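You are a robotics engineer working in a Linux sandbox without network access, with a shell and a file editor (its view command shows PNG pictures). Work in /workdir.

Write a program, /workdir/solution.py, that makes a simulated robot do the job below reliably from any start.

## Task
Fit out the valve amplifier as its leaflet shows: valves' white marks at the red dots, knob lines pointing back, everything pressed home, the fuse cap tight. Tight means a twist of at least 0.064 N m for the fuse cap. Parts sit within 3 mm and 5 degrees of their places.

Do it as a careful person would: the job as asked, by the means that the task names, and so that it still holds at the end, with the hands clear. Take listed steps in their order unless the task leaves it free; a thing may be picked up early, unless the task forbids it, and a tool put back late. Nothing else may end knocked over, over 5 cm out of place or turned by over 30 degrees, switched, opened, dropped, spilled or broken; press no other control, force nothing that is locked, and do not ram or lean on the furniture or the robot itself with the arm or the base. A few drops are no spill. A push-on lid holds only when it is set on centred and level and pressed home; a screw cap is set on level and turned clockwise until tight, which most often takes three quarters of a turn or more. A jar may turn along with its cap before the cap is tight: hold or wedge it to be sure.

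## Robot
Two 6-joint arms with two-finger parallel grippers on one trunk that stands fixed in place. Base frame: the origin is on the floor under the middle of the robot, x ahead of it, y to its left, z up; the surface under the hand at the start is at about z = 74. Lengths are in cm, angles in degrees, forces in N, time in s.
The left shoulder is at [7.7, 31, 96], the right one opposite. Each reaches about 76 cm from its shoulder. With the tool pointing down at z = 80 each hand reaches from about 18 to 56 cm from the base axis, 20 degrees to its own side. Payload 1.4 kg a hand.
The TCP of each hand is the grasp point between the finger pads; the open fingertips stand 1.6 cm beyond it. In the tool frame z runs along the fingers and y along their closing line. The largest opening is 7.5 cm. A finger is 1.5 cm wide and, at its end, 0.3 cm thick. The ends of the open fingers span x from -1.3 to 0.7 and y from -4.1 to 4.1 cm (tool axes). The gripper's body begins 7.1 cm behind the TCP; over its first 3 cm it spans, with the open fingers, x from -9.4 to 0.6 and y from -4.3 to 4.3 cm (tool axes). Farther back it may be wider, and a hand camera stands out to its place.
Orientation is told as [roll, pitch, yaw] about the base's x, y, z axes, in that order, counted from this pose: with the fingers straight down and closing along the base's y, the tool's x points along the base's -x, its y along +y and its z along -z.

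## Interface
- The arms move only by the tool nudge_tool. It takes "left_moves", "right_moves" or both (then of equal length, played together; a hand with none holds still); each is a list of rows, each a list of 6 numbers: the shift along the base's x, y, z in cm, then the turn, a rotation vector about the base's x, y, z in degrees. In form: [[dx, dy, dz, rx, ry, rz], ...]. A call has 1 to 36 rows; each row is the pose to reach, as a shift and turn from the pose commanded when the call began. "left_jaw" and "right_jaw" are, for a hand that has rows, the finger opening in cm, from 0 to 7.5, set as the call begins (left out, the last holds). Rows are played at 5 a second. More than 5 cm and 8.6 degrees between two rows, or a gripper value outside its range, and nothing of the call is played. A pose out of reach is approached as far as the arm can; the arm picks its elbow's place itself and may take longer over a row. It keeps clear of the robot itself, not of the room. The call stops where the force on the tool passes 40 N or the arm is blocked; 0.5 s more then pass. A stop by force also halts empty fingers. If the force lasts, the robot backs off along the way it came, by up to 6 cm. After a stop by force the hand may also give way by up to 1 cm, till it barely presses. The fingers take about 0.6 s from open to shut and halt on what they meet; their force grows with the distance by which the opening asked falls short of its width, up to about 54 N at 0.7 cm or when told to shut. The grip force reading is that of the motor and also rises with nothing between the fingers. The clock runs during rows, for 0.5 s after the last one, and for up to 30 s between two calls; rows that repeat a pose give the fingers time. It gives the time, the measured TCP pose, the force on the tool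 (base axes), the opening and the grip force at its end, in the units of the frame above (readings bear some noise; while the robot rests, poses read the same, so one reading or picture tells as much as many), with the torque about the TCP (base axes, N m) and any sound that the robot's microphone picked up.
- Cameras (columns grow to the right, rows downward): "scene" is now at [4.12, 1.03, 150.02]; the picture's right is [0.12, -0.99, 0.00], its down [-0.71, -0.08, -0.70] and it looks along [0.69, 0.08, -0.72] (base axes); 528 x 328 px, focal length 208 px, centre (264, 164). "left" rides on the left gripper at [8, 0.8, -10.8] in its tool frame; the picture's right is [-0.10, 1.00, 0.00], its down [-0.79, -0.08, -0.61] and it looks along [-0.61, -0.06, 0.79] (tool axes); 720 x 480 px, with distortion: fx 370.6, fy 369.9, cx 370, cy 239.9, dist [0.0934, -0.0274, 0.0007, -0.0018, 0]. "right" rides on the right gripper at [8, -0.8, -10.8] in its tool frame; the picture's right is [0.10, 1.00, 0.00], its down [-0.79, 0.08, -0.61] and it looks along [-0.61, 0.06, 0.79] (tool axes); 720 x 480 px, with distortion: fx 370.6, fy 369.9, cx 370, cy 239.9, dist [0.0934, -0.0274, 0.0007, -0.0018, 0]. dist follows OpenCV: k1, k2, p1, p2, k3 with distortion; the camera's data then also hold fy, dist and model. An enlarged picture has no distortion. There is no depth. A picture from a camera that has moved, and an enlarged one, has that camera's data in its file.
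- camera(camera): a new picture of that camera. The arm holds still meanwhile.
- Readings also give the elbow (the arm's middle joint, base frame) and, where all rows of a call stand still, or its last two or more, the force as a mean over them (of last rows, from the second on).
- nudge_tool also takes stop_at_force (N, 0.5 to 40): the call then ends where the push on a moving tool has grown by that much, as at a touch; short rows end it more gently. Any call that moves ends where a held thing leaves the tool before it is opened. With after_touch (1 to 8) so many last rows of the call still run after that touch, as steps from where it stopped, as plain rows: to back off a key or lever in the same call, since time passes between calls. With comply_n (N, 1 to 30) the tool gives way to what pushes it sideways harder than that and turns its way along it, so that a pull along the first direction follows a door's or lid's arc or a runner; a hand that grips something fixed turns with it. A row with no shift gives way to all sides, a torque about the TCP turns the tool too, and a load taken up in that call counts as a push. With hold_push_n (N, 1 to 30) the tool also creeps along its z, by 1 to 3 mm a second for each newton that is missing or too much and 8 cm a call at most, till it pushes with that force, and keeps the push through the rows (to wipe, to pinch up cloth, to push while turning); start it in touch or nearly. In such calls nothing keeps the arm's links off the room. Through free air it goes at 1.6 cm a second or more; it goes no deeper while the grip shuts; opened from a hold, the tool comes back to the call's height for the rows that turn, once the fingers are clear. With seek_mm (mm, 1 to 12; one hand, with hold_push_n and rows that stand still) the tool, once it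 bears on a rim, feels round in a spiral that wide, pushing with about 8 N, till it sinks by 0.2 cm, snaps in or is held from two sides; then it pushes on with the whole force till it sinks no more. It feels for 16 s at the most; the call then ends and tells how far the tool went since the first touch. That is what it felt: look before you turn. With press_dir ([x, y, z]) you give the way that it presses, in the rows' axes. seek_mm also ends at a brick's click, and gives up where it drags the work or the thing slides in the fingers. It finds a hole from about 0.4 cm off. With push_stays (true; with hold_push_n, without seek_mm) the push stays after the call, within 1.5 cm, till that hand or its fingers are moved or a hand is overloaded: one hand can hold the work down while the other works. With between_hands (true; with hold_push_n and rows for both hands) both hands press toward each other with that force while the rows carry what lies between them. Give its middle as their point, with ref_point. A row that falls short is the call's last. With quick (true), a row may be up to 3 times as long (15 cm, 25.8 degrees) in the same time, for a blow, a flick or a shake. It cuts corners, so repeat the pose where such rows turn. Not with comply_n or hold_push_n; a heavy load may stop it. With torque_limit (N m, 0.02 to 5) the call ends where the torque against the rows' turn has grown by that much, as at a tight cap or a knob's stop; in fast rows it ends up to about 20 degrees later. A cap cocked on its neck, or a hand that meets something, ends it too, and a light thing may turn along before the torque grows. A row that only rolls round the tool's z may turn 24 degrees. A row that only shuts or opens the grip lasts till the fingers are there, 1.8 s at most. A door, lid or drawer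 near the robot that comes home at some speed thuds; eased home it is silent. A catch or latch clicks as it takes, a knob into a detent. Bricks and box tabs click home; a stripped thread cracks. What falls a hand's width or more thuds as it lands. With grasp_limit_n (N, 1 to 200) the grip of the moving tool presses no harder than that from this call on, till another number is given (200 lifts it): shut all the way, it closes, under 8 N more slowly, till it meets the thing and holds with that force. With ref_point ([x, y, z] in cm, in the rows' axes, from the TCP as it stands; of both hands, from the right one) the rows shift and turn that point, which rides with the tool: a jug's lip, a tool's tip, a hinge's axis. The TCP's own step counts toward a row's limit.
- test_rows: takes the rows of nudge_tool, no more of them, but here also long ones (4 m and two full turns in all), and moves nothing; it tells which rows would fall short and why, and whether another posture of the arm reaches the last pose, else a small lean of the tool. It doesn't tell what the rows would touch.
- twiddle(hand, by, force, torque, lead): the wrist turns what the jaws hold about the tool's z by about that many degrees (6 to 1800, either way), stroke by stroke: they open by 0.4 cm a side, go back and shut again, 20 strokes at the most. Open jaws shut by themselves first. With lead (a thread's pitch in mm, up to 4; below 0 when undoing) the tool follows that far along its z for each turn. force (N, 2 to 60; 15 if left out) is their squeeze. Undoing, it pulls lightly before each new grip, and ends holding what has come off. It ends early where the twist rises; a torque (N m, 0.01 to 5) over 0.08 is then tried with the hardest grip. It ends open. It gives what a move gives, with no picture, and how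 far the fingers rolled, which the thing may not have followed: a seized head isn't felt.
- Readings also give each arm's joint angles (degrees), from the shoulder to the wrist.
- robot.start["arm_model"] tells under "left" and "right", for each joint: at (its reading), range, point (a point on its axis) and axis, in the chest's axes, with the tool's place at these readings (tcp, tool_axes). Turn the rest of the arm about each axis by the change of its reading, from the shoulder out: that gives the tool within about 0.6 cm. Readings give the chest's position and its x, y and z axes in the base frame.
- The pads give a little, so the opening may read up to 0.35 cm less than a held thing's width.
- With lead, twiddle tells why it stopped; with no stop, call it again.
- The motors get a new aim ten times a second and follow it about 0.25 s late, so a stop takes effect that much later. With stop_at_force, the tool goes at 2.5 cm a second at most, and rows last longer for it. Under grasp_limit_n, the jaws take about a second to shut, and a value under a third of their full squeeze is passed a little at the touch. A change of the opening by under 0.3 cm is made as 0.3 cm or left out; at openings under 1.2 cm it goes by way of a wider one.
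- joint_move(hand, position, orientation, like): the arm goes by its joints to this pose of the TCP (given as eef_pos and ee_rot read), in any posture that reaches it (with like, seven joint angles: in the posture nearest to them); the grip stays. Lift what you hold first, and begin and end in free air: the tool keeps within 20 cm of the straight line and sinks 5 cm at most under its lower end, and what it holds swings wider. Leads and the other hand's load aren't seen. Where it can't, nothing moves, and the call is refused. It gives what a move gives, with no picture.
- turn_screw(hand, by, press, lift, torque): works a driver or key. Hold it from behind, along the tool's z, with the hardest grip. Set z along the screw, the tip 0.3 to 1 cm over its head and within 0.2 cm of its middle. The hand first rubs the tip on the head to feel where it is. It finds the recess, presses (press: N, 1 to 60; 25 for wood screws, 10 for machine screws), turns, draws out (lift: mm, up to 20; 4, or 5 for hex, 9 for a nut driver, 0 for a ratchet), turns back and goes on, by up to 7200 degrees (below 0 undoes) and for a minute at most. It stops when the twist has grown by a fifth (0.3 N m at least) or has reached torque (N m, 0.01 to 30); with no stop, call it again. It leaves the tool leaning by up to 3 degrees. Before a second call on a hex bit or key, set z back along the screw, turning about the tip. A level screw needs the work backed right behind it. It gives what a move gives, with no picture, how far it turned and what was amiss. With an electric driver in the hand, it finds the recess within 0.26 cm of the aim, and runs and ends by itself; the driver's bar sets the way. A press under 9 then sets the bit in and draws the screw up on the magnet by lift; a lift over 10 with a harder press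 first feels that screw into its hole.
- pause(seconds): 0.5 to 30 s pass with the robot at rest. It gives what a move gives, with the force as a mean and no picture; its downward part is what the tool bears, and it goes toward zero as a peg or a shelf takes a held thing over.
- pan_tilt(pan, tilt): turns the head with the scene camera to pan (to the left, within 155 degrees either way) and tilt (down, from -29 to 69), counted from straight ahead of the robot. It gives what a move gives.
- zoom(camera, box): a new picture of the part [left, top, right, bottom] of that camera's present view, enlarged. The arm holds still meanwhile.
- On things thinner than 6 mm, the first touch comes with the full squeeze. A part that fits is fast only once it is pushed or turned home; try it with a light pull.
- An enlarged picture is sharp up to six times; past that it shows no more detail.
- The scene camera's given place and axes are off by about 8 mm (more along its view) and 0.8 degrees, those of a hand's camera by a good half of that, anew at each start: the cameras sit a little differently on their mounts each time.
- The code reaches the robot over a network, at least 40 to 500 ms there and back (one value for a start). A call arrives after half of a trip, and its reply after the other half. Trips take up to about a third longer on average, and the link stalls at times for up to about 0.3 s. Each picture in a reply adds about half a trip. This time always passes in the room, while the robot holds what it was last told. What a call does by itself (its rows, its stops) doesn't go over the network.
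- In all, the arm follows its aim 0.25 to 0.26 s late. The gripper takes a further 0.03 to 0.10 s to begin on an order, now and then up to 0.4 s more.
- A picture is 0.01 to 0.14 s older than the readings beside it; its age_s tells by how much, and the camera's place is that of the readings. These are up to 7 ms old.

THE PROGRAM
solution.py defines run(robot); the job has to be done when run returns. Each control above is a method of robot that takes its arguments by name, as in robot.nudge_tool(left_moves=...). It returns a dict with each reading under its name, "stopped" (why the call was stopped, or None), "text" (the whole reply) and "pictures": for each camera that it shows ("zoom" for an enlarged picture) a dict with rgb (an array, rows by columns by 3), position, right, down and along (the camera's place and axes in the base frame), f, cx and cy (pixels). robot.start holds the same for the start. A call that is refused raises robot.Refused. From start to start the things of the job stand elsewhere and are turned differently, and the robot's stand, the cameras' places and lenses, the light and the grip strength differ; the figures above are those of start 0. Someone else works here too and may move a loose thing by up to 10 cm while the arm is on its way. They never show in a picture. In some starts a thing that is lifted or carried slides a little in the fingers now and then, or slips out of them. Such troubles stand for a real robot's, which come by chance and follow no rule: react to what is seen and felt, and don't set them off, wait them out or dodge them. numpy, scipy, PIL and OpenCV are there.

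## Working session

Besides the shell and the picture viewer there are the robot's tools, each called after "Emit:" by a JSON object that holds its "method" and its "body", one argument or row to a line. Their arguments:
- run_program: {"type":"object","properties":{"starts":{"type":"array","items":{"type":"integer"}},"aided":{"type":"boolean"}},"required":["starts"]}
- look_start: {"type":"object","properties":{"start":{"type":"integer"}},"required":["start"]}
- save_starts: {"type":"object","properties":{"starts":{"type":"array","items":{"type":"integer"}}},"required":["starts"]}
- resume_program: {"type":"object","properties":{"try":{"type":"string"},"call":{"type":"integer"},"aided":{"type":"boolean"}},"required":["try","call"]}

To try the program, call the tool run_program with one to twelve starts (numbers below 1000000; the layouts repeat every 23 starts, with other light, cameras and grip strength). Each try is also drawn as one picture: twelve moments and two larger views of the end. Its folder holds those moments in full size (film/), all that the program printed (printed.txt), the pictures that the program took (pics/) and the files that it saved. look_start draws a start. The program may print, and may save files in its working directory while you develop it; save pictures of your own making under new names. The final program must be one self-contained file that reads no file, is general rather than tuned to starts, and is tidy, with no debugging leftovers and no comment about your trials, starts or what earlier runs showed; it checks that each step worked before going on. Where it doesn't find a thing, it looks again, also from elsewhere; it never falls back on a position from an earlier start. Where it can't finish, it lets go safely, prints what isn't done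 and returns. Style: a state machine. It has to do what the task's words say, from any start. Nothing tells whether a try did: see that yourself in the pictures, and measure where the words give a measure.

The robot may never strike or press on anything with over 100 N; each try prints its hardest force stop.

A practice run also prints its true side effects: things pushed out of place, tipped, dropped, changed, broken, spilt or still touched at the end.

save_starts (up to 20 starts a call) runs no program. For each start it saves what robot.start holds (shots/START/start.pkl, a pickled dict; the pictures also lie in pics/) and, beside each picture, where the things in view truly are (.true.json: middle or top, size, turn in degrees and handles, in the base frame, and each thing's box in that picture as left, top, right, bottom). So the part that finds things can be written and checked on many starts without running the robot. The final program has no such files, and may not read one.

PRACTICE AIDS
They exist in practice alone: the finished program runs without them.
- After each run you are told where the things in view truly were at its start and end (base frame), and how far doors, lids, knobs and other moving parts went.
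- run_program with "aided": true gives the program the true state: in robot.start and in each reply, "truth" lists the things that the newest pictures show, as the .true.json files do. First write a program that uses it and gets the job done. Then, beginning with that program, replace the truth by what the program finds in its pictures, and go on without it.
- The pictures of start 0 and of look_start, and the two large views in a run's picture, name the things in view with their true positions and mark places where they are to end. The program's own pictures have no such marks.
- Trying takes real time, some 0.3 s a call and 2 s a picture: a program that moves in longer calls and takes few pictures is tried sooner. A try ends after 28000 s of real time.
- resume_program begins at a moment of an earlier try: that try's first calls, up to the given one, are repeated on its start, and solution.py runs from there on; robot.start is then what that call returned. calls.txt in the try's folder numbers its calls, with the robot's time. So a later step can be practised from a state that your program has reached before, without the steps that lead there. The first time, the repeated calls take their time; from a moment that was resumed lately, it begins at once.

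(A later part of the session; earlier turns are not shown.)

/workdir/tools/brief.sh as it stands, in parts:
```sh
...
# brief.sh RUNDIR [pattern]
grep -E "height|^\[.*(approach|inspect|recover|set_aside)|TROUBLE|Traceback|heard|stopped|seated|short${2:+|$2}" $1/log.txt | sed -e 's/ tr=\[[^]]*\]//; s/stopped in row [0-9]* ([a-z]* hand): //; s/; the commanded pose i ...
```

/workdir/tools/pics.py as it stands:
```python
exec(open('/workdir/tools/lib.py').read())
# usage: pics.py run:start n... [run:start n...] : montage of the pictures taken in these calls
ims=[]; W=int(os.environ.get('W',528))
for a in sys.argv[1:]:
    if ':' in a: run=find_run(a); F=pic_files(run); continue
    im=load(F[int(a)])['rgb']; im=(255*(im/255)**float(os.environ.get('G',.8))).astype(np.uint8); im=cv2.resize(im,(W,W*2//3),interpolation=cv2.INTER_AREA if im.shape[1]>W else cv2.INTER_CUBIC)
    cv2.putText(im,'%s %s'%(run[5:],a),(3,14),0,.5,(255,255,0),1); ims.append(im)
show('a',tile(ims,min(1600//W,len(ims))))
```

View /workdir/view/a.png

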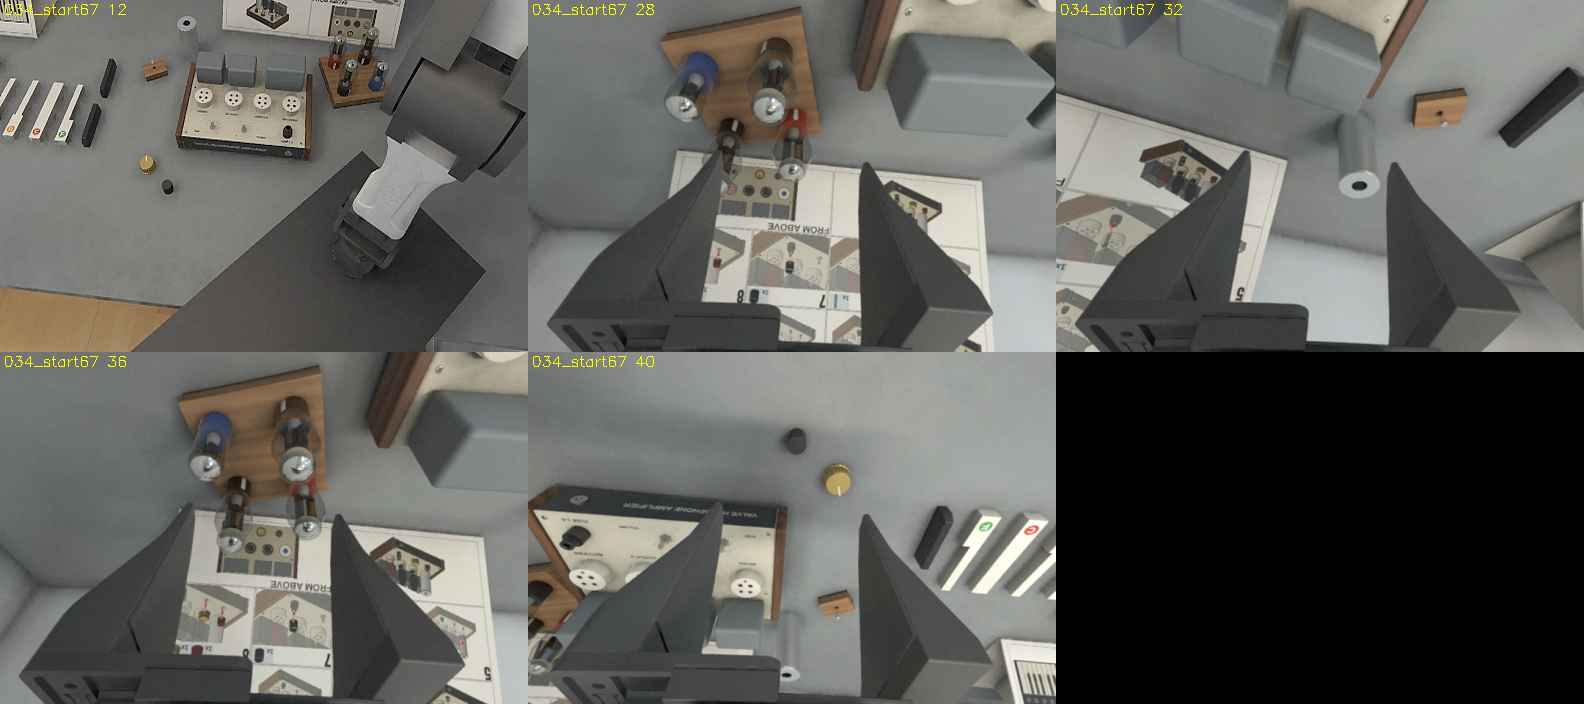

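```bash
cd /workdir && awk '/^\[.*approach driver/{f=1} f{print} /^\[.*survey driver/{if(f)exit}' runs/034_start46/log.txt | sed -e 's/; the commanded pose is now the measured one//; s/  */ /g' | cut -c1-230 | head -70
```

```text
[166] approach driver t=232 cpu=25 ('right', 55, 10, 10, 4.8, None)
 #167 nudge8 t=234 p=[ 41.4 -29.28 86.3 ] tr=[-0.23 0.32 0.29 -0.18 -0.5 -0.08] Fz=-0 Mz=-0.01 o=4.2/0.1 T(44.6, -25.1, 79.0)/53/0 
 #168 sight amplifier 0.60/222 dtool=[ 0. 0.01 -0.04 -0.08 0.3 0.01] 0.5s
 #168 sight driver 0.75/372 dtool=[ 0. -0. 0. -0.01 0. 0. ] at=[ 44.56 -22.73 76. ] 53 d=[-0.07 0.05 0. 0.23] T(44.6, -25.1, 79.0)/53/0 0.1s
[168] reach driver t=234 cpu=25 
 #169 nudge7 t=237 p=[ 43.17 -25.33 82.95] tr=[ 0.25 0.63 0.4 -0.66 0.31 0.53] Fz=2 Mz=0.05 o=4.2/0.1 T(44.6, -25.1, 79.0)/53/0 
 #170 sight amplifier 0.53/140 dtool=[ 0.1 -0.1 0.01 -0.09 0.02 -0.25] 0.3s
 #170 sight driver 0.78/372 dtool=[-0.02 -0.02 -0. -0.02 0.02 -0.02] at=[ 44.58 -22.7 76. ] 53 d=[ 0.02 0.04 -0. 0.18] T(44.6, -25.1, 79.0)/53/0 0.1s
 #171 nudge5 t=240 p=[ 44.46 -22.69 80.88] tr=[ 0.25 0.6 0.29 -0.49 0.41 0.07] Fz=3 Mz=0.03 o=4.2/0.1 T(44.6, -25.1, 79.0)/53/0 
 #172 nudge1 t=241 p=[ 44.54 -22.67 80.88] tr=[ 0.12 0.49 0.11 -0.4 0.22 -0.45] Fz=0 Mz=0.03 o=4.2/0.1 T(44.6, -25.1, 79.0)/53/0 
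 #173 sight amplifier 0.53/93 dtool=[ 0.02 -0.02 0.01 -0.04 -0.07 -0.01] 0.3s
 #173 sight driver 0.77/380 dtool=[-0.03 -0.03 -0.02 -0.02 0.05 -0.04] at=[ 44.6 -22.67 76. ] 53 d=[0.01 0.03 0. 0.04] T(44.6, -25.1, 79.0)/53/0 0.1s
[173] grasp driver t=241 cpu=26 
 #174 nudge8 t=244 p=[ 44.64 -22.78 80.87] tr=[ 0.17 0.51 -0.02 0.09 0.16 -0.15] Fz=1 Mz=-0.04 o=2.69/32.2 T(44.6, -25.1, 79.0)/52/1 
[174] lift driver t=244 cpu=26 
 #175 nudge9 t=247 off=[ -9.35 -35.98 -2.65 -0.12 0.14 52.76] tr=[ 0.05 -0.79 -0.6 0.34 0.18 0.2 ] Fz=-2 Mz=-0.01 o=2.69/32.2 T(44.5, -25.1, 81.2)/52/1 
 #176 nudge3 t=248 off=[ -9.35 -36.07 0. -0.02 0.22 52.55] tr=[-0.09 -0.71 -0.52 0.15 -0.4 0.4 ] Fz=-2 Mz=0.02 o=2.69/31.9 T(44.5, -25.1, 83.8)/52/1 
[176] carry driver t=248 cpu=26 
 #177 nudge17 t=254 off=[-0.25 0.17 4.83 0.43 -0.14 -0.13] tr=[-0.27 0.69 -0.53 0.03 -0.18 -0.47] Fz=1 Mz=-0.03 o=2.69/31.3 T(53.5, 11.1, 88.6)/-1/1 
 #179 held driver 0.86/320 dtool=[0. 0. 0. 0. 0. 0.] dheld=[-0. 0.07 -0.01 0.99 0.15 -1.15] off=[-0.25 0.24 4.83 1.42 0.01 -1.28] 0.1s
[179] align driver t=254 cpu=27 
 #180 nudge5 t=256 off=[-0.09 -0.04 2.09 -0.35 0.44 0.13] tr=[-0.19 0.76 0.28 -0.79 -0.13 -0.21] Fz=1 Mz=0.0 o=2.69/31.1 T(53.7, 10.9, 85.8)/0/1 
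 #181 nudge1 t=257 off=[ 0.07 0.21 2.25 0.29 -0.09 -0.01] tr=[-0.21 0.65 0.07 -0.48 0.2 0.08] Fz=0 Mz=0.01 o=2.69/31.5 T(53.9, 11.1, 85.9)/0/0 
 #182 nudge1 t=258 off=[-0.08 0.08 2.1 -0.1 0.21 0.08] tr=[-0.2 0.55 -0.09 0. 0.51 0.15] Fz=2 Mz=0.03 o=2.69/31.6 T(53.8, 10.9, 85.8)/0/1 
 #183 nudge1 t=259 off=[ 0.11 -0.07 2.19 -0.2 -0.04 -0.36] tr=[-0.05 0.36 0.17 -0.55 0.48 0.08] Fz=0 Mz=-0.01 o=2.69/31.4 T(53.9, 10.8, 85.9)/0/1 
 #184 sight amplifier 0.66/25 dtool=[-0.13 0.05 -0.16 -0.19 0.16 0.15] off=[-0.03 -0.03 2.02 -0.39 0.13 -0.21] 0.3s
 #185 held driver 0.91/320 dtool=[0. 0. 0. 0. 0. 0.] dheld=[ 0.02 -0.01 0. -0.07 -0.3 0.01] off=[-0.01 -0.04 2.02 -0.46 -0.17 -0.2 ] 0.1s
 #186 nudge1 t=261 off=[-0.17 0.16 1.99 -0.3 -0.12 0.04] tr=[-0.22 0.32 -0.01 -0.71 -0.12 -0.01] Fz=-0 Mz=0.03 o=2.69/30.9 T(53.9, 10.9, 85.8)/0/1 
 #187 nudge1 t=262 off=[ 0.14 0.12 2.07 0.04 -0.64 -0.21] tr=[-0. 0.3 -0.3 -0.23 0.61 0.06] Fz=-1 Mz=0.05 o=2.69/31.5 T(54.1, 11.0, 85.9)/0/0 
 #188 nudge1 t=263 off=[-0.09 0.17 1.88 -0.1 -0.16 -0.01] tr=[-0.1 0.12 -0.13 0. -0.05 -0.09] Fz=-0 Mz=0.0 o=2.69/31.3 T(53.9, 10.9, 85.7)/0/0 
 #189 sight amplifier 0.79/29 dtool=[ 0.07 -0.06 0.04 -0.16 -0.11 -0.03] off=[-0.02 0.1 1.91 -0.27 -0.27 -0.04] 0.0s
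[189] insert driver t=263 cpu=28 
 #190 nudge6 t=265 off=[-0.05 -0.05 1.17 -0.68 0.12 0.05] tr=[ 0.01 1.09 -0.36 0.37 0.1 0.07] Fz=1 Mz=-0.03 o=2.69/31.6 T(53.8, 10.9, 85.1)/0/1 
 #191 nudge6 t=267 off=[-0.05 -0.03 1.13 -0.68 0.12 -0.05] tr=[-0.02 1.55 -0.16 0.23 -0.02 -0.05] Fz=3 Mz=-0.02 o=2.69/31.1 T(53.8, 10.9, 85.0)/0/1 
 #192 nudge9 t=270 off=[-0.11 0.02 1.05 -0.68 0.12 0.05] tr=[-0.08 2.39 -0.32 0.39 0.01 -0.01] Fz=4 Mz=0.03 o=2.69/31.4 T(53.9, 10.9, 85.0)/0/1 
 #193 height 1.20 read 1.05 at 5.0 N T(53.9, 10.9, 85.0)/0/1
[193] press driver t=270 cpu=28 
 #194 nudge5 t=272 off=[ 0.1 0.07 1.02 -0.33 -0.4 -0.01] tr=[-0.34 1.19 1.71 -1.89 -0.76 0.57] Fz=6 Mz=0.11 o=2.66/30.6 T(53.9, 10.9, 84.9)/-1/2 
 #195 nudge18 t=277 off=[ 0.06 0.15 0.58 -0.11 -0.97 0.78] tr=[-0.2 10.7 5.25 20.42 -5.97 1.27] Fz=22 Mz=-0.04 o=2.66/30.1 T(53.9, 10.9, 84.5)/0/2 stopped in row 18 (right hand): the arm was blocked
 #196 joint0 t=278 off=[ 0.08 0.19 0.7 -0.06 -0.95 0.76] tr=[ 0.01 -0.02 0.32 -0.3 0.03 -0.05] Fz=0 Mz=0.01 o=2.66/30.4 T(53.9, 10.9, 84.5)/0/2 
 #197 nudge2 t=279 off=[ 0.08 0.18 0.69 -0.06 -0.95 0.76] tr=[ 0.01 0.01 -0.05 0.04 0.01 0.01] Fz=-1 Mz=-0.01 o=2.66/30.1 T(53.9, 10.9, 84.5)/0/2 
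 #198 nudge2 t=280 off=[ 0.08 0.19 0.69 -0.06 -0.95 0.76] tr=[-0.01 -0.02 0.04 -0.02 -0.01 -0.01] Fz=-0 Mz=0.0 o=2.66/30.5 T(53.9, 10.9, 84.5)/0/2 
 #199 nudge22 t=285 off=[ 0.01 0.25 0.47 -0.01 -1.25 0.88] tr=[-0.34 12.94 6.02 25.39 -7.37 1.4 ] Fz=1 Mz=-0.04 o=2.66/29.9 T(53.9, 10.9, 84.4)/0/2 stopped in row 21 (right hand): the arm was blocked
 #200 joint0 t=286 off=[ 0. 0.26 0.61 -0.05 -1.16 0.88] tr=[ 0. 0.04 0.36 -0.5 0.03 -0.04] Fz=0 Mz=0.05 o=2.66/30.1 T(53.9, 10.9, 84.4)/0/2 
 #201 nudge2 t=287 off=[ 0.04 0.21 0.59 -0.1 -1.18 0.8 ] tr=[ 0.03 -0.06 0.07 -0.03 -0.07 0.01] Fz=-1 Mz=0.03 o=2.66/30.4 T(53.9, 10.9, 84.4)/0/2 
 #202 nudge2 t=288 off=[ 0.04 0.21 0.59 -0.1 -1.18 0.8 ] tr=[ 0. 0. 0. -0. 0. 0.] Fz=-0 Mz=0.06 o=2.66/30.2 T(53.9, 10.9, 84.4)/0/2 
 #203 nudge26 t=293 off=[ 0.06 0.19 0.39 0.05 -1.24 0.96] tr=[-0.22 15.16 7.11 29.81 -8.47 1.54] Fz=5 Mz=-0.01 o=2.66/30.3 T(53.9, 10.9, 84.4)/0/2 stopped in row 21 (right hand): the arm was blocked
 #204 joint0 t=294 off=[ 0.04 0.24 0.64 -0.21 -1.21 0.84] tr=[-0.13 -0.12 0.92 -1.03 -0.3 -0.06] Fz=1 Mz=0.02 o=2.66/30.3 T(53.9, 10.9, 84.4)/0/2 
 #205 nudge2 t=296 off=[ 0.08 0.19 0.62 -0.21 -1.21 0.84] tr=[ 0.07 0.01 -0.08 0.09 0.05 0.05] Fz=0 Mz=0.03 o=2.66/29.9 T(53.9, 10.9, 84.4)/0/2 
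 #206 nudge2 t=297 off=[ 0.09 0.18 0.62 -0.21 -1.21 0.74] tr=[-0. -0.04 0.08 -0.08 -0.08 -0.07] Fz=0 Mz=-0.03 o=2.66/30.0 T(53.9, 10.9, 84.4)/0/2 
 #207 nudge27 t=302 off=[ 0.05 0.17 0.43 -0.31 -1.25 0.87] tr=[-0.31 16.28 8.45 31.74 -9.54 1.64] Fz=4 Mz=0.0 o=2.66/30.4 T(53.9, 10.9, 84.4)/0/2 stopped in row 21 (right hand): the arm was blocked
 #208 joint0 t=302 off=[ 0.08 0.2 0.62 -0.28 -1.34 0.87] tr=[-0.02 0.1 0.2 -0.2 -0.04 0.03] Fz=1 Mz=0.05 o=2.66/30.3 T(53.9, 10.9, 84.4)/0/2 
 #209 nudge2 t=304 off=[ 0.08 0.2 0.6 -0.28 -1.34 0.87] tr=[ 0. -0.01 -0.02 0.03 0. 0. ] Fz=1 Mz=0.0 o=2.66/30.4 T(53.9, 10.9, 84.4)/0/2 
 #210 nudge2 t=305 off=[ 0.07 0.2 0.6 -0.28 -1.34 0.87] tr=[-0.01 0.02 -0.03 0.01 -0.01 -0.01] Fz=0 Mz=0.02 o=2.66/30.3 T(53.9, 10.9, 84.4)/0/2 
 #211 sight amplifier 0.50/32 dtool=[ 0. 0. 0. 0.01 -0. -0. ] off=[ 0.07 0.2 0.61 -0.27 -1.34 0.87] 0.2s
 #212 held driver 0.88/298 dtool=[0. 0. 0. 0. 0. 0.] dheld=[-0.17 -0.11 0.02 -1.54 1.91 -0.67] off=[-0.1 0.09 0.62 -1.81 0.55 0.17] 0.1s
TROUBLE press driver Trouble('it does not go home')
[212] recover driver t=305 cpu=29 
 #213 joint0 t=307 off=[-0.1 0.09 0.63 -1.81 0.55 0.17] tr=[-0.01 0.03 -0.02 -0. -0.01 -0.01] Fz=1 Mz=0.04 o=2.66/30.2 T(53.9, 10.9, 84.4)/0/2 
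 #214 joint0 t=308 off=[-0.1 0.09 0.63 -1.81 0.55 0.17] tr=[0. 0. 0. 0. 0. 0.] Fz=0 Mz=0.01 o=2.66/30.3 T(53.9, 10.9, 84.4)/0/2 
 #215 nudge10 t=310 off=[-0.3 -0.04 3.71 -2.26 1.12 0.15] tr=[ 0.03 -1.23 -0.69 0.34 0.1 -0.3 ] Fz=-2 Mz=0.01 o=2.66/29.8 T(53.7, 10.8, 87.4)/0/3 
[215] carry driver t=310 cpu=29 
 #216 nudge2 t=312 off=[-0.38 -0.13 3.36 -1.05 0.79 0.13] tr=[-0.22 -0.82 -0.25 -0.21 -0.16 0.05] Fz=0 Mz=0.0 o=2.66/29.7 T(53.5, 10.8, 87.1)/0/2 
 #218 held driver 0.90/319 dtool=[0. 0. 0. 0. 0. 0.] dheld=[ 0.01 -0. 0.01 0.36 -0.46 -0.27] off=[-0.36 -0.13 3.38 -0.68 0.33 -0.15] 0.1s
[218] align driver t=312 cpu=29 
 #219 nudge3 t=314 off=[-0.18 -0.04 1.91 -0.67 0.54 0.03] tr=[-0.33 0.57 0.38 -1.02 -0.42 -0.26] Fz=1 Mz=0.01 o=2.66/29.9 T(53.7, 10.9, 85.7)/0/2 
 #220 nudge1 t=315 off=[ 0.15 0.14 2.09 -0.03 -0.2 0.01] tr=[-0.17 0.47 0.06 -0.52 0.47 -0.06] Fz=0 Mz=0.0 o=2.66/29.8 T(54.0, 11.0, 85.8)/0/1 
 #221 nudge1 t=316 off=[-0.06 -0.06 1.86 -0.53 0.27 -0.09] tr=[-0.17 0.35 -0.01 -0.14 0.27 0.23] Fz=-0 Mz=0.0 o=2.66/30.1 T(53.8, 10.9, 85.6)/0/2 
 #222 nudge1 t=317 off=[-0.01 0. 1.83 -0.31 0.13 -0.04] tr=[-0.12 0.32 -0.29 -0.09 0.3 0.19] Fz=-0 Mz=0.0 o=2.66/29.7 T(53.9, 10.9, 85.6)/0/1 
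 #223 sight amplifier 0.74/30 dtool=[-0.08 0.06 -0.08 -0.15 0.06 0.11] off=[-0.1 0.05 1.75 -0.45 0.19 0.07] 0.2s
```

```bash
cd /workdir && awk '/^\[.*approach driver/{f=1} f{print} /^\[.*survey driver/{if(f)exit}' runs/034_start46/log.txt | sed -e 's/; the commanded pose is now the measured one//; s/  */ /g' | cut -c1-200 | sed -n 71,100p; python3 tools/pics.py 034:46 184 193 211 212; for s in 46 50 53 57; do grep -hE "^\[.*approach" runs/034_start$s/log.txt | cut -d' ' -f3- | sed 's/t=[0-9]* cpu=[0-9]*//' | tr '\n' ' '; echo; done
```

```text
 #224 held driver 0.87/319 dtool=[0. 0. 0. 0. 0. 0.] dheld=[ 0.02 0.01 -0.01 -0.42 0.14 0.31] off=[-0.08 0.06 1.73 -0.87 0.33 0.38] 0.1s
 #225 nudge1 t=319 off=[-0.04 0.04 1.7 -0.69 0.28 0.03] tr=[-0.09 0.22 -0.27 -0.23 0.64 0.48] Fz=0 Mz=0.03 o=2.66/30.1 T(53.9, 10.9, 85.6)/0/1 
 #226 nudge1 t=320 off=[-0.03 0.05 1.72 -0.53 0.32 -0.32] tr=[-0.09 0.1 -0.03 -0.63 0.77 0.38] Fz=-1 Mz=0.06 o=2.66/29.1 T(53.9, 10.9, 85.6)/-1/1 
 #227 nudge1 t=321 off=[ 0.11 0.03 1.75 -0.49 -0.19 -0.39] tr=[-0.07 0.17 -0.46 -0. 0.68 -0.04] Fz=-1 Mz=0.05 o=2.66/29.6 T(54.0, 10.9, 85.6)/-1/1 
 #228 sight amplifier 0.65/29 dtool=[ 0.01 0.01 0.02 0.01 -0.02 -0.01] off=[ 0.13 0.04 1.78 -0.49 -0.21 -0.4 ] 0.2s
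 #229 nudge1 t=322 off=[ 0.02 0.03 1.75 -0.62 0.06 -0.19] tr=[-0.06 -0.72 -0.3 0.12 -0.16 0.03] Fz=-1 Mz=-0.06 o=2.66/30.4 T(53.9, 10.8, 85.5)/-1/1 
 #230 sight amplifier 0.70/30 dtool=[-0. -0.04 -0.05 -0.12 0.03 -0.07] off=[ 0.02 -0.02 1.7 -0.74 0.09 -0.25] 0.2s
[230] insert driver t=322 cpu=30 
 #231 nudge5 t=324 off=[-0.07 -0.05 1.18 -0.98 0.54 -0.12] tr=[-0.02 1. -0.15 0.02 0.1 -0. ] Fz=1 Mz=-0.05 o=2.66/29.9 T(53.9, 10.8, 85.1)/0/1 
 #232 nudge6 t=326 off=[-0.06 0. 1.13 -0.9 0.46 -0.14] tr=[-0.05 1.59 -0.14 0.22 0.04 -0.04] Fz=3 Mz=0.03 o=2.66/30.5 T(53.9, 10.9, 85.1)/0/1 
 #233 nudge9 t=329 off=[-0.07 -0.03 1.03 -1.22 0.57 -0.05] tr=[-0.06 2.14 0.25 -0.17 -0.01 0.14] Fz=4 Mz=-0.03 o=2.66/30.6 T(53.9, 10.9, 85.0)/0/2 
 #234 height 1.18 read 1.03 at 5.0 N T(53.9, 10.9, 85.0)/0/2
[234] press driver t=329 cpu=30 
 #235 nudge5 t=331 off=[ 0.09 -0. 1.02 -0.21 -0.6 0.06] tr=[-0.31 1.15 0.63 -1.01 -0.71 0.73] Fz=5 Mz=0.08 o=2.66/30.1 T(53.9, 10.8, 85.0)/0/1 
 #236 nudge19 t=336 off=[-0. 0.07 0.4 0.32 -0.77 0.62] tr=[-0.06 10.83 4.67 22.08 -5.25 0.7 ] Fz=22 Mz=-0.02 o=2.66/30.5 T(53.9, 10.8, 84.4)/0/1 stopped in row 19 (right hand): the arm was blocked
 #237 joint0 t=338 off=[-0.03 0.14 0.57 0.34 -0.87 0.52] tr=[-0.11 0.09 0.18 -0.23 -0.2 -0.1 ] Fz=0 Mz=0.0 o=2.66/30.2 T(53.9, 10.8, 84.4)/0/1 
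 #238 nudge2 t=339 off=[-0.03 0.13 0.56 0.31 -0.77 0.52] tr=[ 0.03 -0.05 0.14 -0.19 0.05 -0.03] Fz=-1 Mz=0.02 o=2.66/30.3 T(53.9, 10.8, 84.4)/0/1 
 #239 nudge2 t=340 off=[-0.03 0.13 0.56 0.31 -0.77 0.52] tr=[-0. -0. 0. -0. 0. -0.] Fz=0 Mz=0.0 o=2.66/30.2 T(53.9, 10.8, 84.4)/0/1 
 #240 nudge23 t=345 off=[-0.16 0.02 -0.23 -0.01 -0.34 0.98] tr=[-0.06 12.56 5.75 26.75 -6.11 0.88] Fz=6 Mz=-0.03 o=2.66/30.3 T(53.8, 10.8, 83.9)/0/0 stopped in row 22 (right hand): the arm was blocked
 #241 joint0 t=346 off=[-0.13 0.01 -0.03 -0.24 -0.2 0.83] tr=[-0.01 -0.12 0.87 -1.04 -0.15 -0.07] Fz=0 Mz=-0.01 o=2.66/30.3 T(53.8, 10.8, 83.9)/0/0 
 #242 nudge2 t=347 off=[-0.15 0.03 -0.04 -0.24 -0.2 0.83] tr=[-0.03 -0.01 0. 0. -0.02 -0.02] Fz=-1 Mz=0.02 o=2.66/30.5 T(53.8, 10.8, 83.9)/0/0 
 #243 nudge2 t=348 off=[-0.15 0.03 -0.05 -0.24 -0.2 0.83] tr=[ 0. -0.01 -0.01 0.02 0. 0. ] Fz=0 Mz=-0.06 o=2.66/30.1 T(53.8, 10.8, 83.9)/0/0 
 #244 sight amplifier 0.79/24 dtool=[ 0.06 -0.01 -0.02 0.02 -0.02 0.01] off=[-0.09 0.02 -0.07 -0.22 -0.22 0.84] 0.0s
 #245 held driver 0.91/278 dtool=[0. 0. 0. 0. 0. 0.] dheld=[ 0.04 0.01 0.13 0.28 -0.69 -0.91] off=[-0.05 0.03 0.06 0.06 -0.91 -0.06] 0.1s
[245] release driver t=348 cpu=30 
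 #246 nudge4 t=351 off=[-0.06 0.05 0.06 0.06 -0.91 -0.06] tr=[-0.02 -0.03 0.03 -0.01 -0.02 -0.02] Fz=-0 Mz=-0.01 o=3.65/0.0 T(53.8, 10.8, 83.9)/0/0 
 #247 nudge7 t=353 p=[53.39 13.34 90.68] tr=[ 0.07 -1.01 -0.71 0.77 0.19 -0.16] Fz=-1 Mz=0.02 o=3.65/0.0 T(53.8, 10.8, 83.9)/0/0 
[247] check driver t=353 cpu=30 
 #248 seated driver 0.68/154 off=[-0.07 0.1 0.17 -0.44 0.29 -0.04] T(53.8, 10.8, 83.9)/0/0
[248] survey driver t=353 cpu=30 
rectifier  ('right', 30, 20, 20, 0.8, None) output R  ('right', 35, 0, 0, 1.7, None) output L  ('right', 45, 0, 0, 3.2, None) driver  ('right', 55, 10, 10, 4.8, None) shield  ('left', 40, 0, -10, 1.5, None) fuse  ('left', 30, -15, -30, 2.7, None) fuse cap  ('left', 35, -15, -20, 1.3, None) small knob  ('right', 35, 10, 10, 1.6, None) large knob  ('right', 35, 10, 10, 1.3, None) 
rectifier  ('right', 35, 20, 20, 1.0, None) output R  ('right', 35, 0, 0, 1.7, None) output L  ('right', 45, 0, 0, 3.1, None) driver  ('right', 55, 10, 10, 4.7, None) shield  ('left', 35, -15, -10, 1.3, None) fuse  ('left', 30, -30, -20, 2.5, None) fuse cap  ('right', 35, 60, 10, 1.1, None) small knob  ('right', 35, 40, 40, 1.8, None) large knob  ('right', 40, -20, -20, 2.4, None) 
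rectifier  ('right', 35, 20, 20, 0.9, None) output R  ('right', 40, 0, 0, 1.8, None) output L  ('right', 45, 0, 0, 3.2, None) driver  ('right', 55, 10, 10, 4.9, None) shield  ('left', 40, -15, -10, 1.6, None) fuse  ('left', 30, -15, -30, 2.9, None) fuse cap  ('left', 35, -15, -20, 1.2, None) small knob  ('right', 35, 40, 40, 1.9, None) small knob  ('right', 35, 40, 40, 1.9, None) large knob  ('left', 30, 0, 0, 2.3, None) 
rectifier  ('right', 10, -40, -40, 4.4, None) rectifier  ('right', 20, 10, 10, 0.7, None) output R  ('right', 10, 30, 30, 1.7, None) output L  ('right', 25, 50, 50, 1.2, None) driver  ('right', 25, 10, 10, 4.8, None) shield  ('right', 35, 15, 0, 1.7, None) fuse  ('right', 25, 0, 0, 2.1, None) fuse cap  ('right', 35, 60, -10, 1.4, None) small knob  ('right', 30, 30, 30, 3.8, None) large knob  ('right', 35, -10, -10, 1.8, None) 
```

View /workdir/view/a.png

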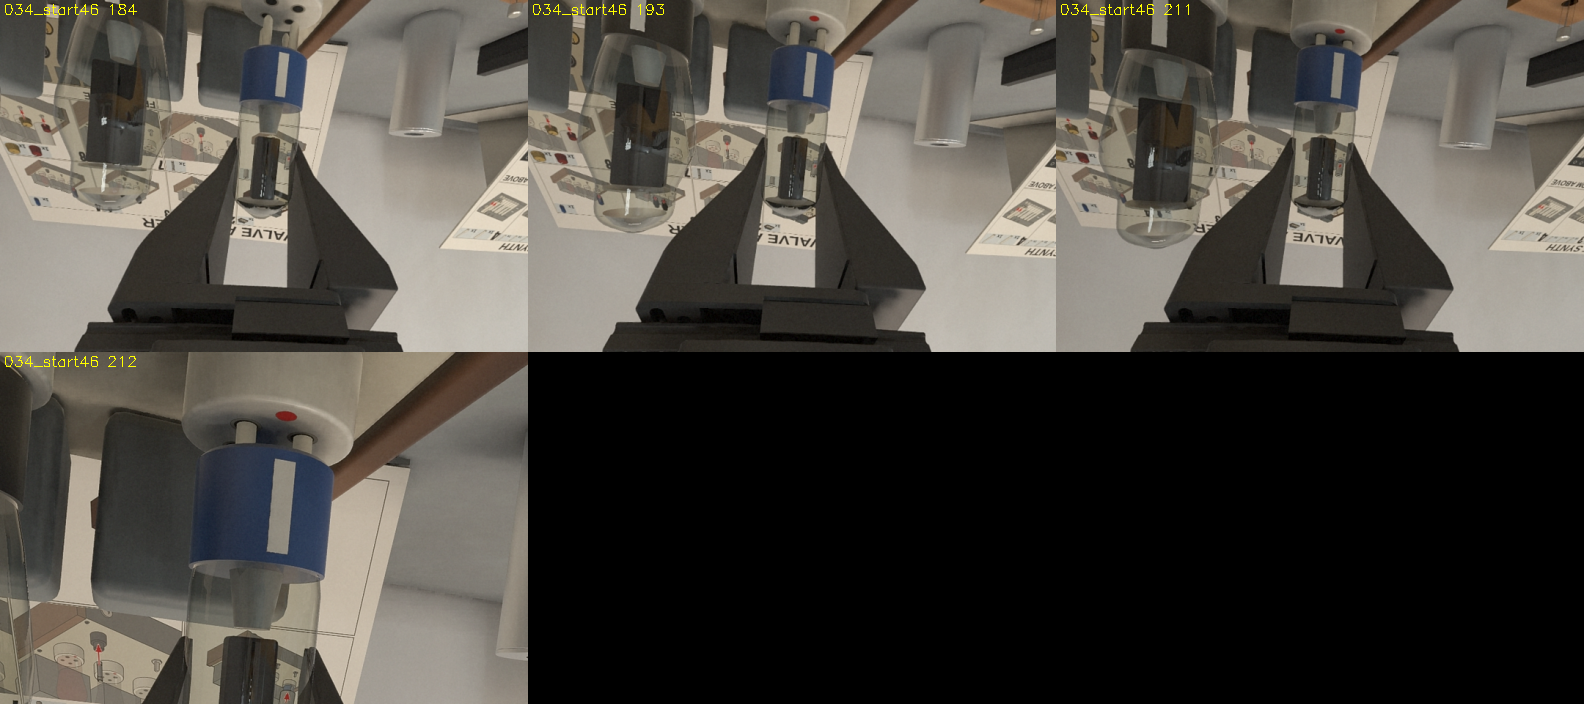

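```bash
cd /workdir && awk '/^\[.*grasp shield/{f=1} f{print} /TROUBLE/{if(f)exit}' runs/034_start57/log.txt | sed -e 's/; the commanded pose is now the measured one//; s/  */ /g; s/dtool=\[0. 0. 0. 0. 0. 0.\]//' | grep -vE "nudge1 |nudge2 |joint0" | cut -c1-190 | head -50; echo; grep -B12 -A3 TROUBLE runs/034_start53/log.txt | sed -e 's/  */ /g' | cut -c1-200
```

```text
[256] grasp shield t=331 cpu=48 
 #257 nudge8 t=334 p=[ 61.43 -30.47 81.48] tr=[-0.14 0.4 -0.13 0.1 -0.14 -0.07] Fz=0 Mz=-0.03 o=3.91/36.2 T(61.7, -30.3, 78.8)/-36/0 
[257] lift shield t=334 cpu=48 
 #258 nudge4 t=335 off=[10.95 11.09 -4.77 -0.44 0.56 12.49] tr=[-0.12 -1.14 -0.73 0.37 -0.05 0.01] Fz=-2 Mz=-0.01 o=3.91/36.4 T(61.4, -30.3, 79.1)/-36/1 
 #259 nudge5 t=337 off=[11.03 11.07 -0.79 -0.53 0.65 12.32] tr=[ 0.04 -1.34 -0.34 0.02 0.34 0.23] Fz=-3 Mz=0.01 o=3.89/35.5 T(61.6, -30.4, 81.5)/-34/1 
[259] carry shield t=337 cpu=48 
 #260 nudge8 t=339 off=[ 0.09 0.01 11.69 -0.24 0.48 0.15] tr=[ 0.26 -0.66 0.03 0.28 0.37 0.32] Fz=0 Mz=0.03 o=3.89/35.2 T(46.0, -30.7, 93.9)/-45/1 
 #262 held shield 0.60/75  dheld=[ 0.26 -0.04 0.12 -0.27 -0.9 0. ] off=[ 0.35 -0.03 11.81 -0.51 -0.42 0.15] 0.2s
[262] align shield t=339 cpu=49 
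 #263 nudge4 t=341 off=[-0.05 -0.01 9.99 -0.1 -0.03 0.13] tr=[ 0.11 -0.61 0.22 -0.43 -0.36 0.33] Fz=1 Mz=0.01 o=3.89/35.2 T(45.7, -30.4, 92.0)/-45/0 
 #268 held shield 0.62/72  dheld=[-0.01 0. 0.03 0.01 -0.05 0. ] off=[-0.11 -0.08 9.51 -0.49 0.33 -0.17] 0.2s
[273] insert shield t=345 cpu=49 
 #274 nudge6 t=348 off=[-0.07 -0. 8.43 -1.28 0.95 -0.14] tr=[ 0.01 0.68 -0.26 0.03 0.09 -0.16] Fz=-1 Mz=-0.03 o=3.89/34.4 T(45.7, -30.4, 90.5)/-46/2 
 #275 height 8.47 read 8.43 at 1.25 N T(45.7, -30.4, 90.5)/-46/2
[275] align shield t=348 cpu=49 
 #276 nudge10 t=351 off=[-0.01 -0.07 2.34 -0.4 0.43 -0.11] tr=[-0.1 0.48 0.46 -0.74 -0.23 -0.3 ] Fz=2 Mz=-0.07 o=3.89/34.5 T(45.7, -30.3, 84.4)/-45/1 
 #280 sight amplifier 0.60/27 dtool=[-0.03 0.05 -0.11 0.14 0.1 0. ] off=[-0.07 0.02 2.13 -0.37 0.4 -0.01] 0.2s
 #281 held shield 0.81/71  dheld=[-0.03 -0. -0.14 -0.07 -0.1 0. ] off=[-0.1 0.02 1.99 -0.44 0.29 -0. ] 0.0s
 #285 sight amplifier 0.68/23 dtool=[ 0.01 -0.03 0.03 -0.05 -0.01 0.03] off=[-0.07 -0. 1.95 -0.4 0.15 -0.02] 0.2s
[285] insert shield t=357 cpu=50 
 #286 nudge5 t=358 off=[-0.11 -0. 1.79 -0.63 0.25 0.11] tr=[-0.18 1.66 -0.06 -0.92 0.44 0.14] Fz=5 Mz=0.04 o=3.89/34.6 T(45.8, -30.4, 84.1)/-45/1 
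 #287 nudge8 t=361 off=[-0.04 -0.05 1.77 -1.03 0.46 0.02] tr=[-0.09 2.31 0.64 -1.38 0.25 0.12] Fz=8 Mz=0.03 o=3.89/34.8 T(45.8, -30.4, 84.1)/-45/1 
 #288 height 1.86 read 1.77 at 3.0 N T(45.8, -30.4, 84.1)/-45/1
 #289 nudge7 t=363 off=[-0. 0.05 2.41 -0.25 -0.26 0.11] tr=[-0.16 -0.97 -0.02 -0.86 0.14 0.12] Fz=-2 Mz=0.04 o=3.89/35.2 T(45.8, -30.4, 84.6)/-45/0 
[289] align shield t=363 cpu=50 
 #294 sight amplifier 0.63/24 dtool=[ 0.08 0.04 0.03 0.08 -0.16 0.03] off=[ 0.07 0.06 2.31 -0.14 0.19 -0.13] 0.1s
 #295 held shield 0.77/71  dheld=[-0.01 -0. -0.09 -0.02 0.01 0. ] off=[ 0.06 0.06 2.22 -0.16 0.21 -0.13] 0.0s
[295] insert shield t=367 cpu=50 
 #296 nudge7 t=369 off=[ 0.05 0.04 1.75 -0.64 0.42 -0.08] tr=[-0.07 1.52 -0.01 -0.76 0.15 0.04] Fz=5 Mz=0.01 o=3.86/34.8 T(45.8, -30.4, 84.2)/-45/1 
 #297 nudge8 t=372 off=[ 0.03 0.06 1.71 -1.05 0.52 0.14] tr=[-0.19 2.34 0.46 -0.99 -0.01 0.18] Fz=7 Mz=0.0 o=3.86/35.4 T(45.8, -30.4, 84.1)/-45/1 
 #298 height 1.57 read 1.71 at 3.0 N T(45.8, -30.4, 84.1)/-45/1
 #299 nudge7 t=374 off=[ 0.05 0.13 2.3 -0.17 -0.1 0.08] tr=[-0.14 -0.94 -0.31 -0.48 0.04 0.06] Fz=-2 Mz=-0.02 o=3.86/35.5 T(45.8, -30.4, 84.6)/-45/0 
[299] align shield t=374 cpu=50 
 #304 sight amplifier 0.54/24 dtool=[-0.08 -0.03 -0.05 -0.1 0.19 0.01] off=[-0.01 0.08 2.33 -0.45 0.17 0.23] 0.2s
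 #305 held shield 0.78/71  dheld=[-0.03 -0.01 -0.05 -0.05 0.3 0. ] off=[-0.04 0.08 2.28 -0.5 0.47 0.23] 0.0s
 #309 sight amplifier 0.57/23 dtool=[ 0.04 0.01 0.01 0.06 -0.08 0. ] off=[ 0.07 0.06 2.27 -0.24 0.45 0.05] 0.2s
 #313 sight amplifier 0.51/23 dtool=[ 0.01 -0. -0. 0.01 -0.03 0.01] off=[ 0.08 0.06 2.25 -0.3 0.44 0. ] 0.2s
 #317 sight amplifier 0.64/22 dtool=[-0.02 -0.02 -0.03 -0.05 0.11 0.06] off=[ 0.04 0.07 2.16 -0.34 0.38 0.02] 0.2s
 #321 sight amplifier 0.64/22 dtool=[ 0.02 -0.03 0.01 -0.03 -0.04 -0.01] off=[ 0.04 0.06 2.16 -0.33 0.33 0.1 ] 0.2s
[321] insert shield t=389 cpu=51 
 #322 nudge6 t=391 off=[ 0.05 -0. 1.68 -0.8 0.64 0.05] tr=[-0.03 1.4 -0.04 -1.58 0.11 0.22] Fz=3 Mz=0.01 o=3.86/34.7 T(45.8, -30.4, 84.2)/-45/1 
 #323 nudge7 t=393 off=[ 0.04 0.02 1.64 -1.04 0.74 0.18] tr=[-0.1 2.34 0.29 -1.53 0.05 0.26] Fz=8 Mz=-0.02 o=3.86/34.6 T(45.9, -30.4, 84.2)/-45/1 
 #324 height 1.63 read 1.64 at 3.0 N T(45.9, -30.4, 84.2)/-45/1
 #325 nudge7 t=396 off=[ 0.08 0.09 2.32 -0.34 0.13 0.21] tr=[-0.12 -1.02 -0.12 -1.25 0. 0.21] Fz=-1 Mz=0.02 o=3.86/35.1 T(45.8, -30.4, 84.7)/-45/1 
[325] align shield t=396 cpu=51 
 #328 sight amplifier 0.62/21 dtool=[ 0.04 -0.01 0.05 -0.01 -0.12 -0.03] off=[ 0.07 0.05 2.48 0.22 -0.09 0.12] 0.2s
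 #329 held shield 0.81/70  dheld=[-0.06 -0. -0.04 -0.01 0.58 0. ] off=[0.01 0.05 2.44 0.21 0.49 0.12] 0.0s
[329] insert shield t=398 cpu=52 
 #330 nudge7 t=400 off=[-0.05 -0.08 1.72 -0.58 1.12 0.03] tr=[ 0.04 1.38 0.12 0.05 -0.23 0.03] Fz=3 Mz=0.02 o=3.86/34.9 T(45.8, -30.4, 84.2)/-45/1 
 #331 nudge7 t=402 off=[-0. -0.05 1.64 -0.82 1.22 0.06] tr=[ 0. 2.25 0.52 -0.2 -0.25 0.05] Fz=6 Mz=0.02 o=3.86/35.2 T(45.8, -30.4, 84.1)/-45/1 

 #467 nudge13 t=601 p=[ 33.62 -29.16 81.39] tr=[-0.09 -0.63 0.34 -0.43 -0.26 -0.53] Fz=-1 Mz=-0.02 o=3.66/0.1 T(38.4, -28.9, 74.9)/-35/0 
 #468 sight amplifier 0.51/100 dtool=[-0.09 -0.01 -0.02 0.14 0.24 -0.18] 0.3s
 #468 sight small knob 0.90/202 dtool=[ 0.01 -0.02 0.06 -0.05 -0.03 0.01] at=[ 38.45 -28.75 73.98] -32 d=[-0. -0.05 -0.02 1.92] T(38.4, -28.9, 74.9)/-35/0 0.0s
[468] reach small knob t=601 cpu=51 
 #469 nudge6 t=603 p=[ 36.06 -29.13 77.49] tr=[ 0.11 0.36 -0.25 -0.66 -0.07 -0.3 ] Fz=1 Mz=-0.08 o=3.66/0.0 T(38.4, -28.9, 74.9)/-35/0 
 #470 nudge1 t=604 p=[ 36.63 -29.13 77.72] tr=[ 0.11 0.23 -0.16 -0.08 -0.47 -0.32] Fz=3 Mz=-0.03 o=3.66/0.1 T(38.4, -28.9, 74.9)/-35/0 
 #471 nudge1 t=605 p=[ 36.56 -28.98 77.68] tr=[ 0.22 0.11 -0.1 0.67 -0.02 0.03] Fz=2 Mz=-0.06 o=3.66/0.0 T(38.4, -28.9, 74.9)/-35/0 
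 #472 nudge1 t=606 p=[ 36.32 -28.92 77.56] tr=[ 0.01 0.07 -0.11 0.71 0.3 0.15] Fz=1 Mz=0.01 o=3.66/0.1 T(38.4, -28.9, 74.9)/-35/0 
 #473 sight amplifier 0.68/74 dtool=[-0.09 0.11 0.01 0.33 0.18 0.11] 0.3s
 #473 sight small knob 0.88/201 dtool=[ 0.04 -0.02 0.05 -0.09 -0.09 0.04] at=[ 38.42 -28.76 73.97] -33 d=[-0.01 -0. -0.01 -0.92] T(38.4, -28.9, 74.9)/-35/0 0.0s
 #474 nudge3 t=607 p=[ 37.34 -29.01 75.67] tr=[ 0.65 1.04 -0.74 -0.45 0.71 0.72] Fz=3 Mz=0.04 o=3.66/0.0 T(38.4, -28.9, 74.9)/-35/0 stopped in row 3 (right hand): the force on the tool passed its limi
 #475 joint0 t=608 p=[ 37.34 -29.01 75.67] tr=[0. 0. 0. 0. 0. 0.] Fz=2 Mz=-0.01 o=3.66/0.0 T(38.4, -28.9, 74.9)/-35/0 
TROUBLE reach small knob Stopped('the right arm stopped in row 3 (right hand): the force on the tool passed its limit at 40 N (the readings are from after the stop); the commanded pose is now the meas
[475] recover small knob t=608 cpu=51 
 #476 joint0 t=609 p=[ 37.34 -29.01 75.67] tr=[0. 0. 0. 0. 0. 0.] Fz=1 Mz=-0.02 o=3.66/0.1 T(38.4, -28.9, 74.9)/-35/0 
 #477 joint0 t=610 p=[ 37.34 -29.01 75.67] tr=[0. 0. 0. 0. 0. 0.] Fz=2 Mz=0.03 o=3.66/0.0 T(38.4, -28.9, 74.9)/-35/0 
```

```bash
cd /workdir && grep -E "measure|outlook|TROUBLE|^\[" runs/034_start57/log.txt | sed -e 's/  */ /g' | cut -c1-150 | head -75; python3 tools/pics.py 034:57 $(grep -E "measure rectifier" runs/034_start57/log.txt | awk '{print substr($1,2)}' | uniq)
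```

```text
[0] prepare None t=0 cpu=0 
[0] find_amplifier None t=0 cpu=1 
 #5 outlook scene eye=[ 1.12 -5.12 148.56]
 #8 outlook scene eye=[ 1.33 -4.84 148.53]
 #9 measure amplifier guess=[ 40.84 -35.85] -> [ 39.16 -36.61] -45 s=0.95/379 like=0.92 0.7s
[9] survey None t=8 cpu=2 
 #12 outlook scene eye=[ 1.3 -4.78 148.12]
 #13 measure valve block guess=[ 22.25 -45.49] -> [ 23.48 -48.07] -56 s=0.49/53 like=0.13 0.2s
 #14 measure valve block guess=[ 24.11 -47.37] -> [ 21.59 -49.59] -1 s=0.31/87 like=0.05 0.3s
 #15 measure valve block guess=[ 26.58 -49.88] -> [ 27.15 -46.32] -39 s=0.34/73 like=0.00 0.3s
 #16 measure valve block guess=[ 24.1 -48.62] -> [ 20.55 -49.49] -80 s=0.36/98 like=0.06 0.3s
 #17 measure valve block guess=[ 55.4 -26.4] -> [ 54.15 -29.38] -27 s=0.21/86 like=0.07 0.3s
 #18 measure fuse block guess=[ 51.59 -23.69] -> [ 52.02 -23.94] -22 s=0.99/168 like=0.87 0.2s
 #19 measure fuse guess=[ 52.02 -23.94] -> [ 52.01 -23.94] -22 s=0.83/133 like=0.00 0.0s
 #19 measure fuse guess=[ 52.02 -23.94] -> [ 52.01 -23.94] -22 s=0.83/133 like=0.00 0.0s
 #20 measure shield guess=[ 34.06 -59.91] -> [ 35.31 -59.91] -45 s=0.25/213 like=-0.23 0.1s
 #21 measure shield guess=[ 27.64 -36.75] -> [ 27.39 -38.2 ] -45 s=0.29/157 like=-0.24 0.1s
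 #22 measure shield guess=[ 32.35 -61.18] -> [ 31.3 -62.16] -45 s=0.24/213 like=-0.19 0.1s
 #23 measure shield guess=[ 61.2 -30.61] -> [ 61.3 -30.41] -45 s=0.91/213 like=0.96 0.0s
 #24 measure fuse cap guess=[ 51.33 -15.06] -> [ 51.66 -15.28] -45 s=0.96/107 like=1.00 0.0s
 #25 measure small knob guess=[ 24.58 -49.46] -> [ 25.12 -50.24] -43 s=0.43/210 like=0.61 0.1s
 #26 measure small knob guess=[ 28.57 -55.21] -> [ 28.01 -54.93] -99* s=0.74/206 like=0.23 0.1s
 #27 measure large knob guess=[ 40.74 -13.29] -> [ 41.24 -13.15] 30* s=0.89/285 like=1.00 0.2s
[27] search None t=11 cpu=6 
[27] search None t=11 cpu=6 
[27] search None t=11 cpu=6 
 #35 outlook left eye=[ 26.49 -10.18 97.03]
 #36 measure valve block guess=[ 22.27 -43. ] -> [ 21.31 -46.37] -23 s=0.16/69 like=0.32 0.4s
 #37 measure small knob guess=[ 28.36 -55.85] -> [ 28.02 -54.8 ] -98* s=0.76/203 like=0.76 0.2s
[37] search None t=32 cpu=9 
 #46 outlook right eye=[ 34.56 -36.33 100.88]
[46] search None t=50 cpu=11 
 #50 outlook right eye=[ 11.06 -48.22 104.36]
 #51 measure valve block guess=[ 19.11 -48.58] -> [ 18.88 -48.54] -51 s=0.95/86 like=0.66 0.0s
 #52 measure rectifier guess=[ 13.82 -48.01] -> [ 13.78 -47.96] -5* s=0.67/258 like=0.00 0.3s
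 #52 measure rectifier guess=[ 19.41 -43.47] -> [ 19.46 -43.43] -51 s=0.66/362 like=0.00 0.3s
 #52 measure rectifier guess=[ 18.36 -53.6 ] -> [ 18.43 -53.64] -94* s=0.63/336 like=0.00 0.3s
 #52 measure rectifier guess=[ 23.95 -49.06] -> [ 23.95 -49.06] -51 s=0.00/0 like=0.00 0.0s
 #52 measure output R guess=[ 13.82 -48.01] -> [ 13.81 -47.97] -5* s=0.69/260 like=-0.24 0.2s
 #52 measure output R guess=[ 19.41 -43.47] -> [ 19.46 -43.42] -50 s=0.70/371 like=0.25 0.2s
 #52 measure output R guess=[ 18.36 -53.6 ] -> [ 18.41 -53.63] -94* s=0.56/368 like=0.38 0.3s
 #52 measure output R guess=[ 23.95 -49.06] -> [ 23.95 -49.06] -51 s=0.00/0 like=0.18 0.0s
 #52 measure output L guess=[ 13.82 -48.01] -> [ 13.81 -47.97] -5* s=0.69/260 like=-0.24 0.2s
 #52 measure output L guess=[ 19.41 -43.47] -> [ 19.46 -43.42] -50 s=0.70/371 like=0.25 0.3s
 #52 measure output L guess=[ 18.36 -53.6 ] -> [ 18.41 -53.63] -94* s=0.56/368 like=0.38 0.3s
 #52 measure output L guess=[ 23.95 -49.06] -> [ 23.95 -49.06] -51 s=0.00/0 like=0.18 0.0s
 #52 measure driver guess=[ 13.82 -48.01] -> [ 13.87 -47.96] -5* s=0.64/345 like=0.02 0.3s
 #52 measure driver guess=[ 19.41 -43.47] -> [ 19.46 -43.41] -52 s=0.59/368 like=0.00 0.2s
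 #52 measure driver guess=[ 18.36 -53.6 ] -> [ 18.42 -53.63] -51 s=0.47/374 like=0.00 0.3s
 #52 measure driver guess=[ 23.95 -49.06] -> [ 23.95 -49.06] -51 s=0.00/0 like=0.00 0.0s
 #52 measure rectifier guess=[ 13.82 -48.01] -> [ 13.78 -47.96] -5* s=0.67/258 like=0.00 0.2s
 #52 measure output R guess=[ 19.41 -43.47] -> [ 19.46 -43.42] -50 s=0.70/371 like=0.25 0.3s
 #52 measure output L guess=[ 18.36 -53.6 ] -> [ 18.41 -53.63] -94* s=0.56/368 like=0.38 0.3s
 #52 measure driver guess=[ 23.95 -49.06] -> [ 23.95 -49.06] -51 s=0.00/0 like=0.00 0.0s
[52] search None t=56 cpu=16 
[52] choose None t=56 cpu=16 
[54] approach rectifier t=64 cpu=17 ('right', 10, -40, -40, 4.4, None)
[56] reach rectifier t=66 cpu=18 
TROUBLE reach rectifier Trouble('it is not where it was')
[61] recover rectifier t=72 cpu=18 
[65] survey rectifier t=78 cpu=18 
 #69 outlook scene eye=[ 1.32 -4.76 148.12]
 #70 measure valve block guess=[ 22.25 -45.49] -> [ 23.48 -48.06] -56 s=0.43/53 like=0.14 0.2s
 #71 measure valve block guess=[ 24.11 -47.37] -> [ 21.53 -49.61] 2 s=0.28/91 like=0.05 0.2s
 #72 measure valve block guess=[ 26.58 -49.88] -> [ 27.22 -47.48] -50 s=0.32/70 like=-0.01 0.2s
 #73 measure valve block guess=[ 22.86 -47.36] -> [ 20.45 -49.42] -78 s=0.36/63 like=0.08 0.2s
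 #74 measure valve block guess=[ 55.4 -26.4] -> [ 53.16 -28.7 ] -27 s=0.21/77 like=0.19 0.2s
[74] search rectifier t=81 cpu=19 
 #78 outlook right eye=[ 0.4 -48.31 101. ]
 #79 measure valve block guess=[ 19.11 -48.58] -> [ 18.9 -48.48] -51 s=0.77/102 like=0.69 0.4s
 #80 measure rectifier guess=[ 13.84 -47.94] -> [ 13.92 -47.96] -6* s=0.58/376 like=0.00 0.3s
 #80 measure rectifier guess=[ 19.44 -43.41] -> [ 19.52 -43.38] -51 s=0.57/210 like=0.00 0.2s
 #80 measure rectifier guess=[ 18.37 -53.54] -> [ 18.45 -53.59] -51 s=0.50/380 like=0.01 0.2s
 #80 measure rectifier guess=[ 23.97 -49.01] -> [ 24.06 -48.99] -50 s=0.60/221 like=0.57 0.2s
 #80 measure output R guess=[ 13.84 -47.94] -> [ 13.91 -47.96] -6* s=0.56/386 like=0.43 0.3s
```

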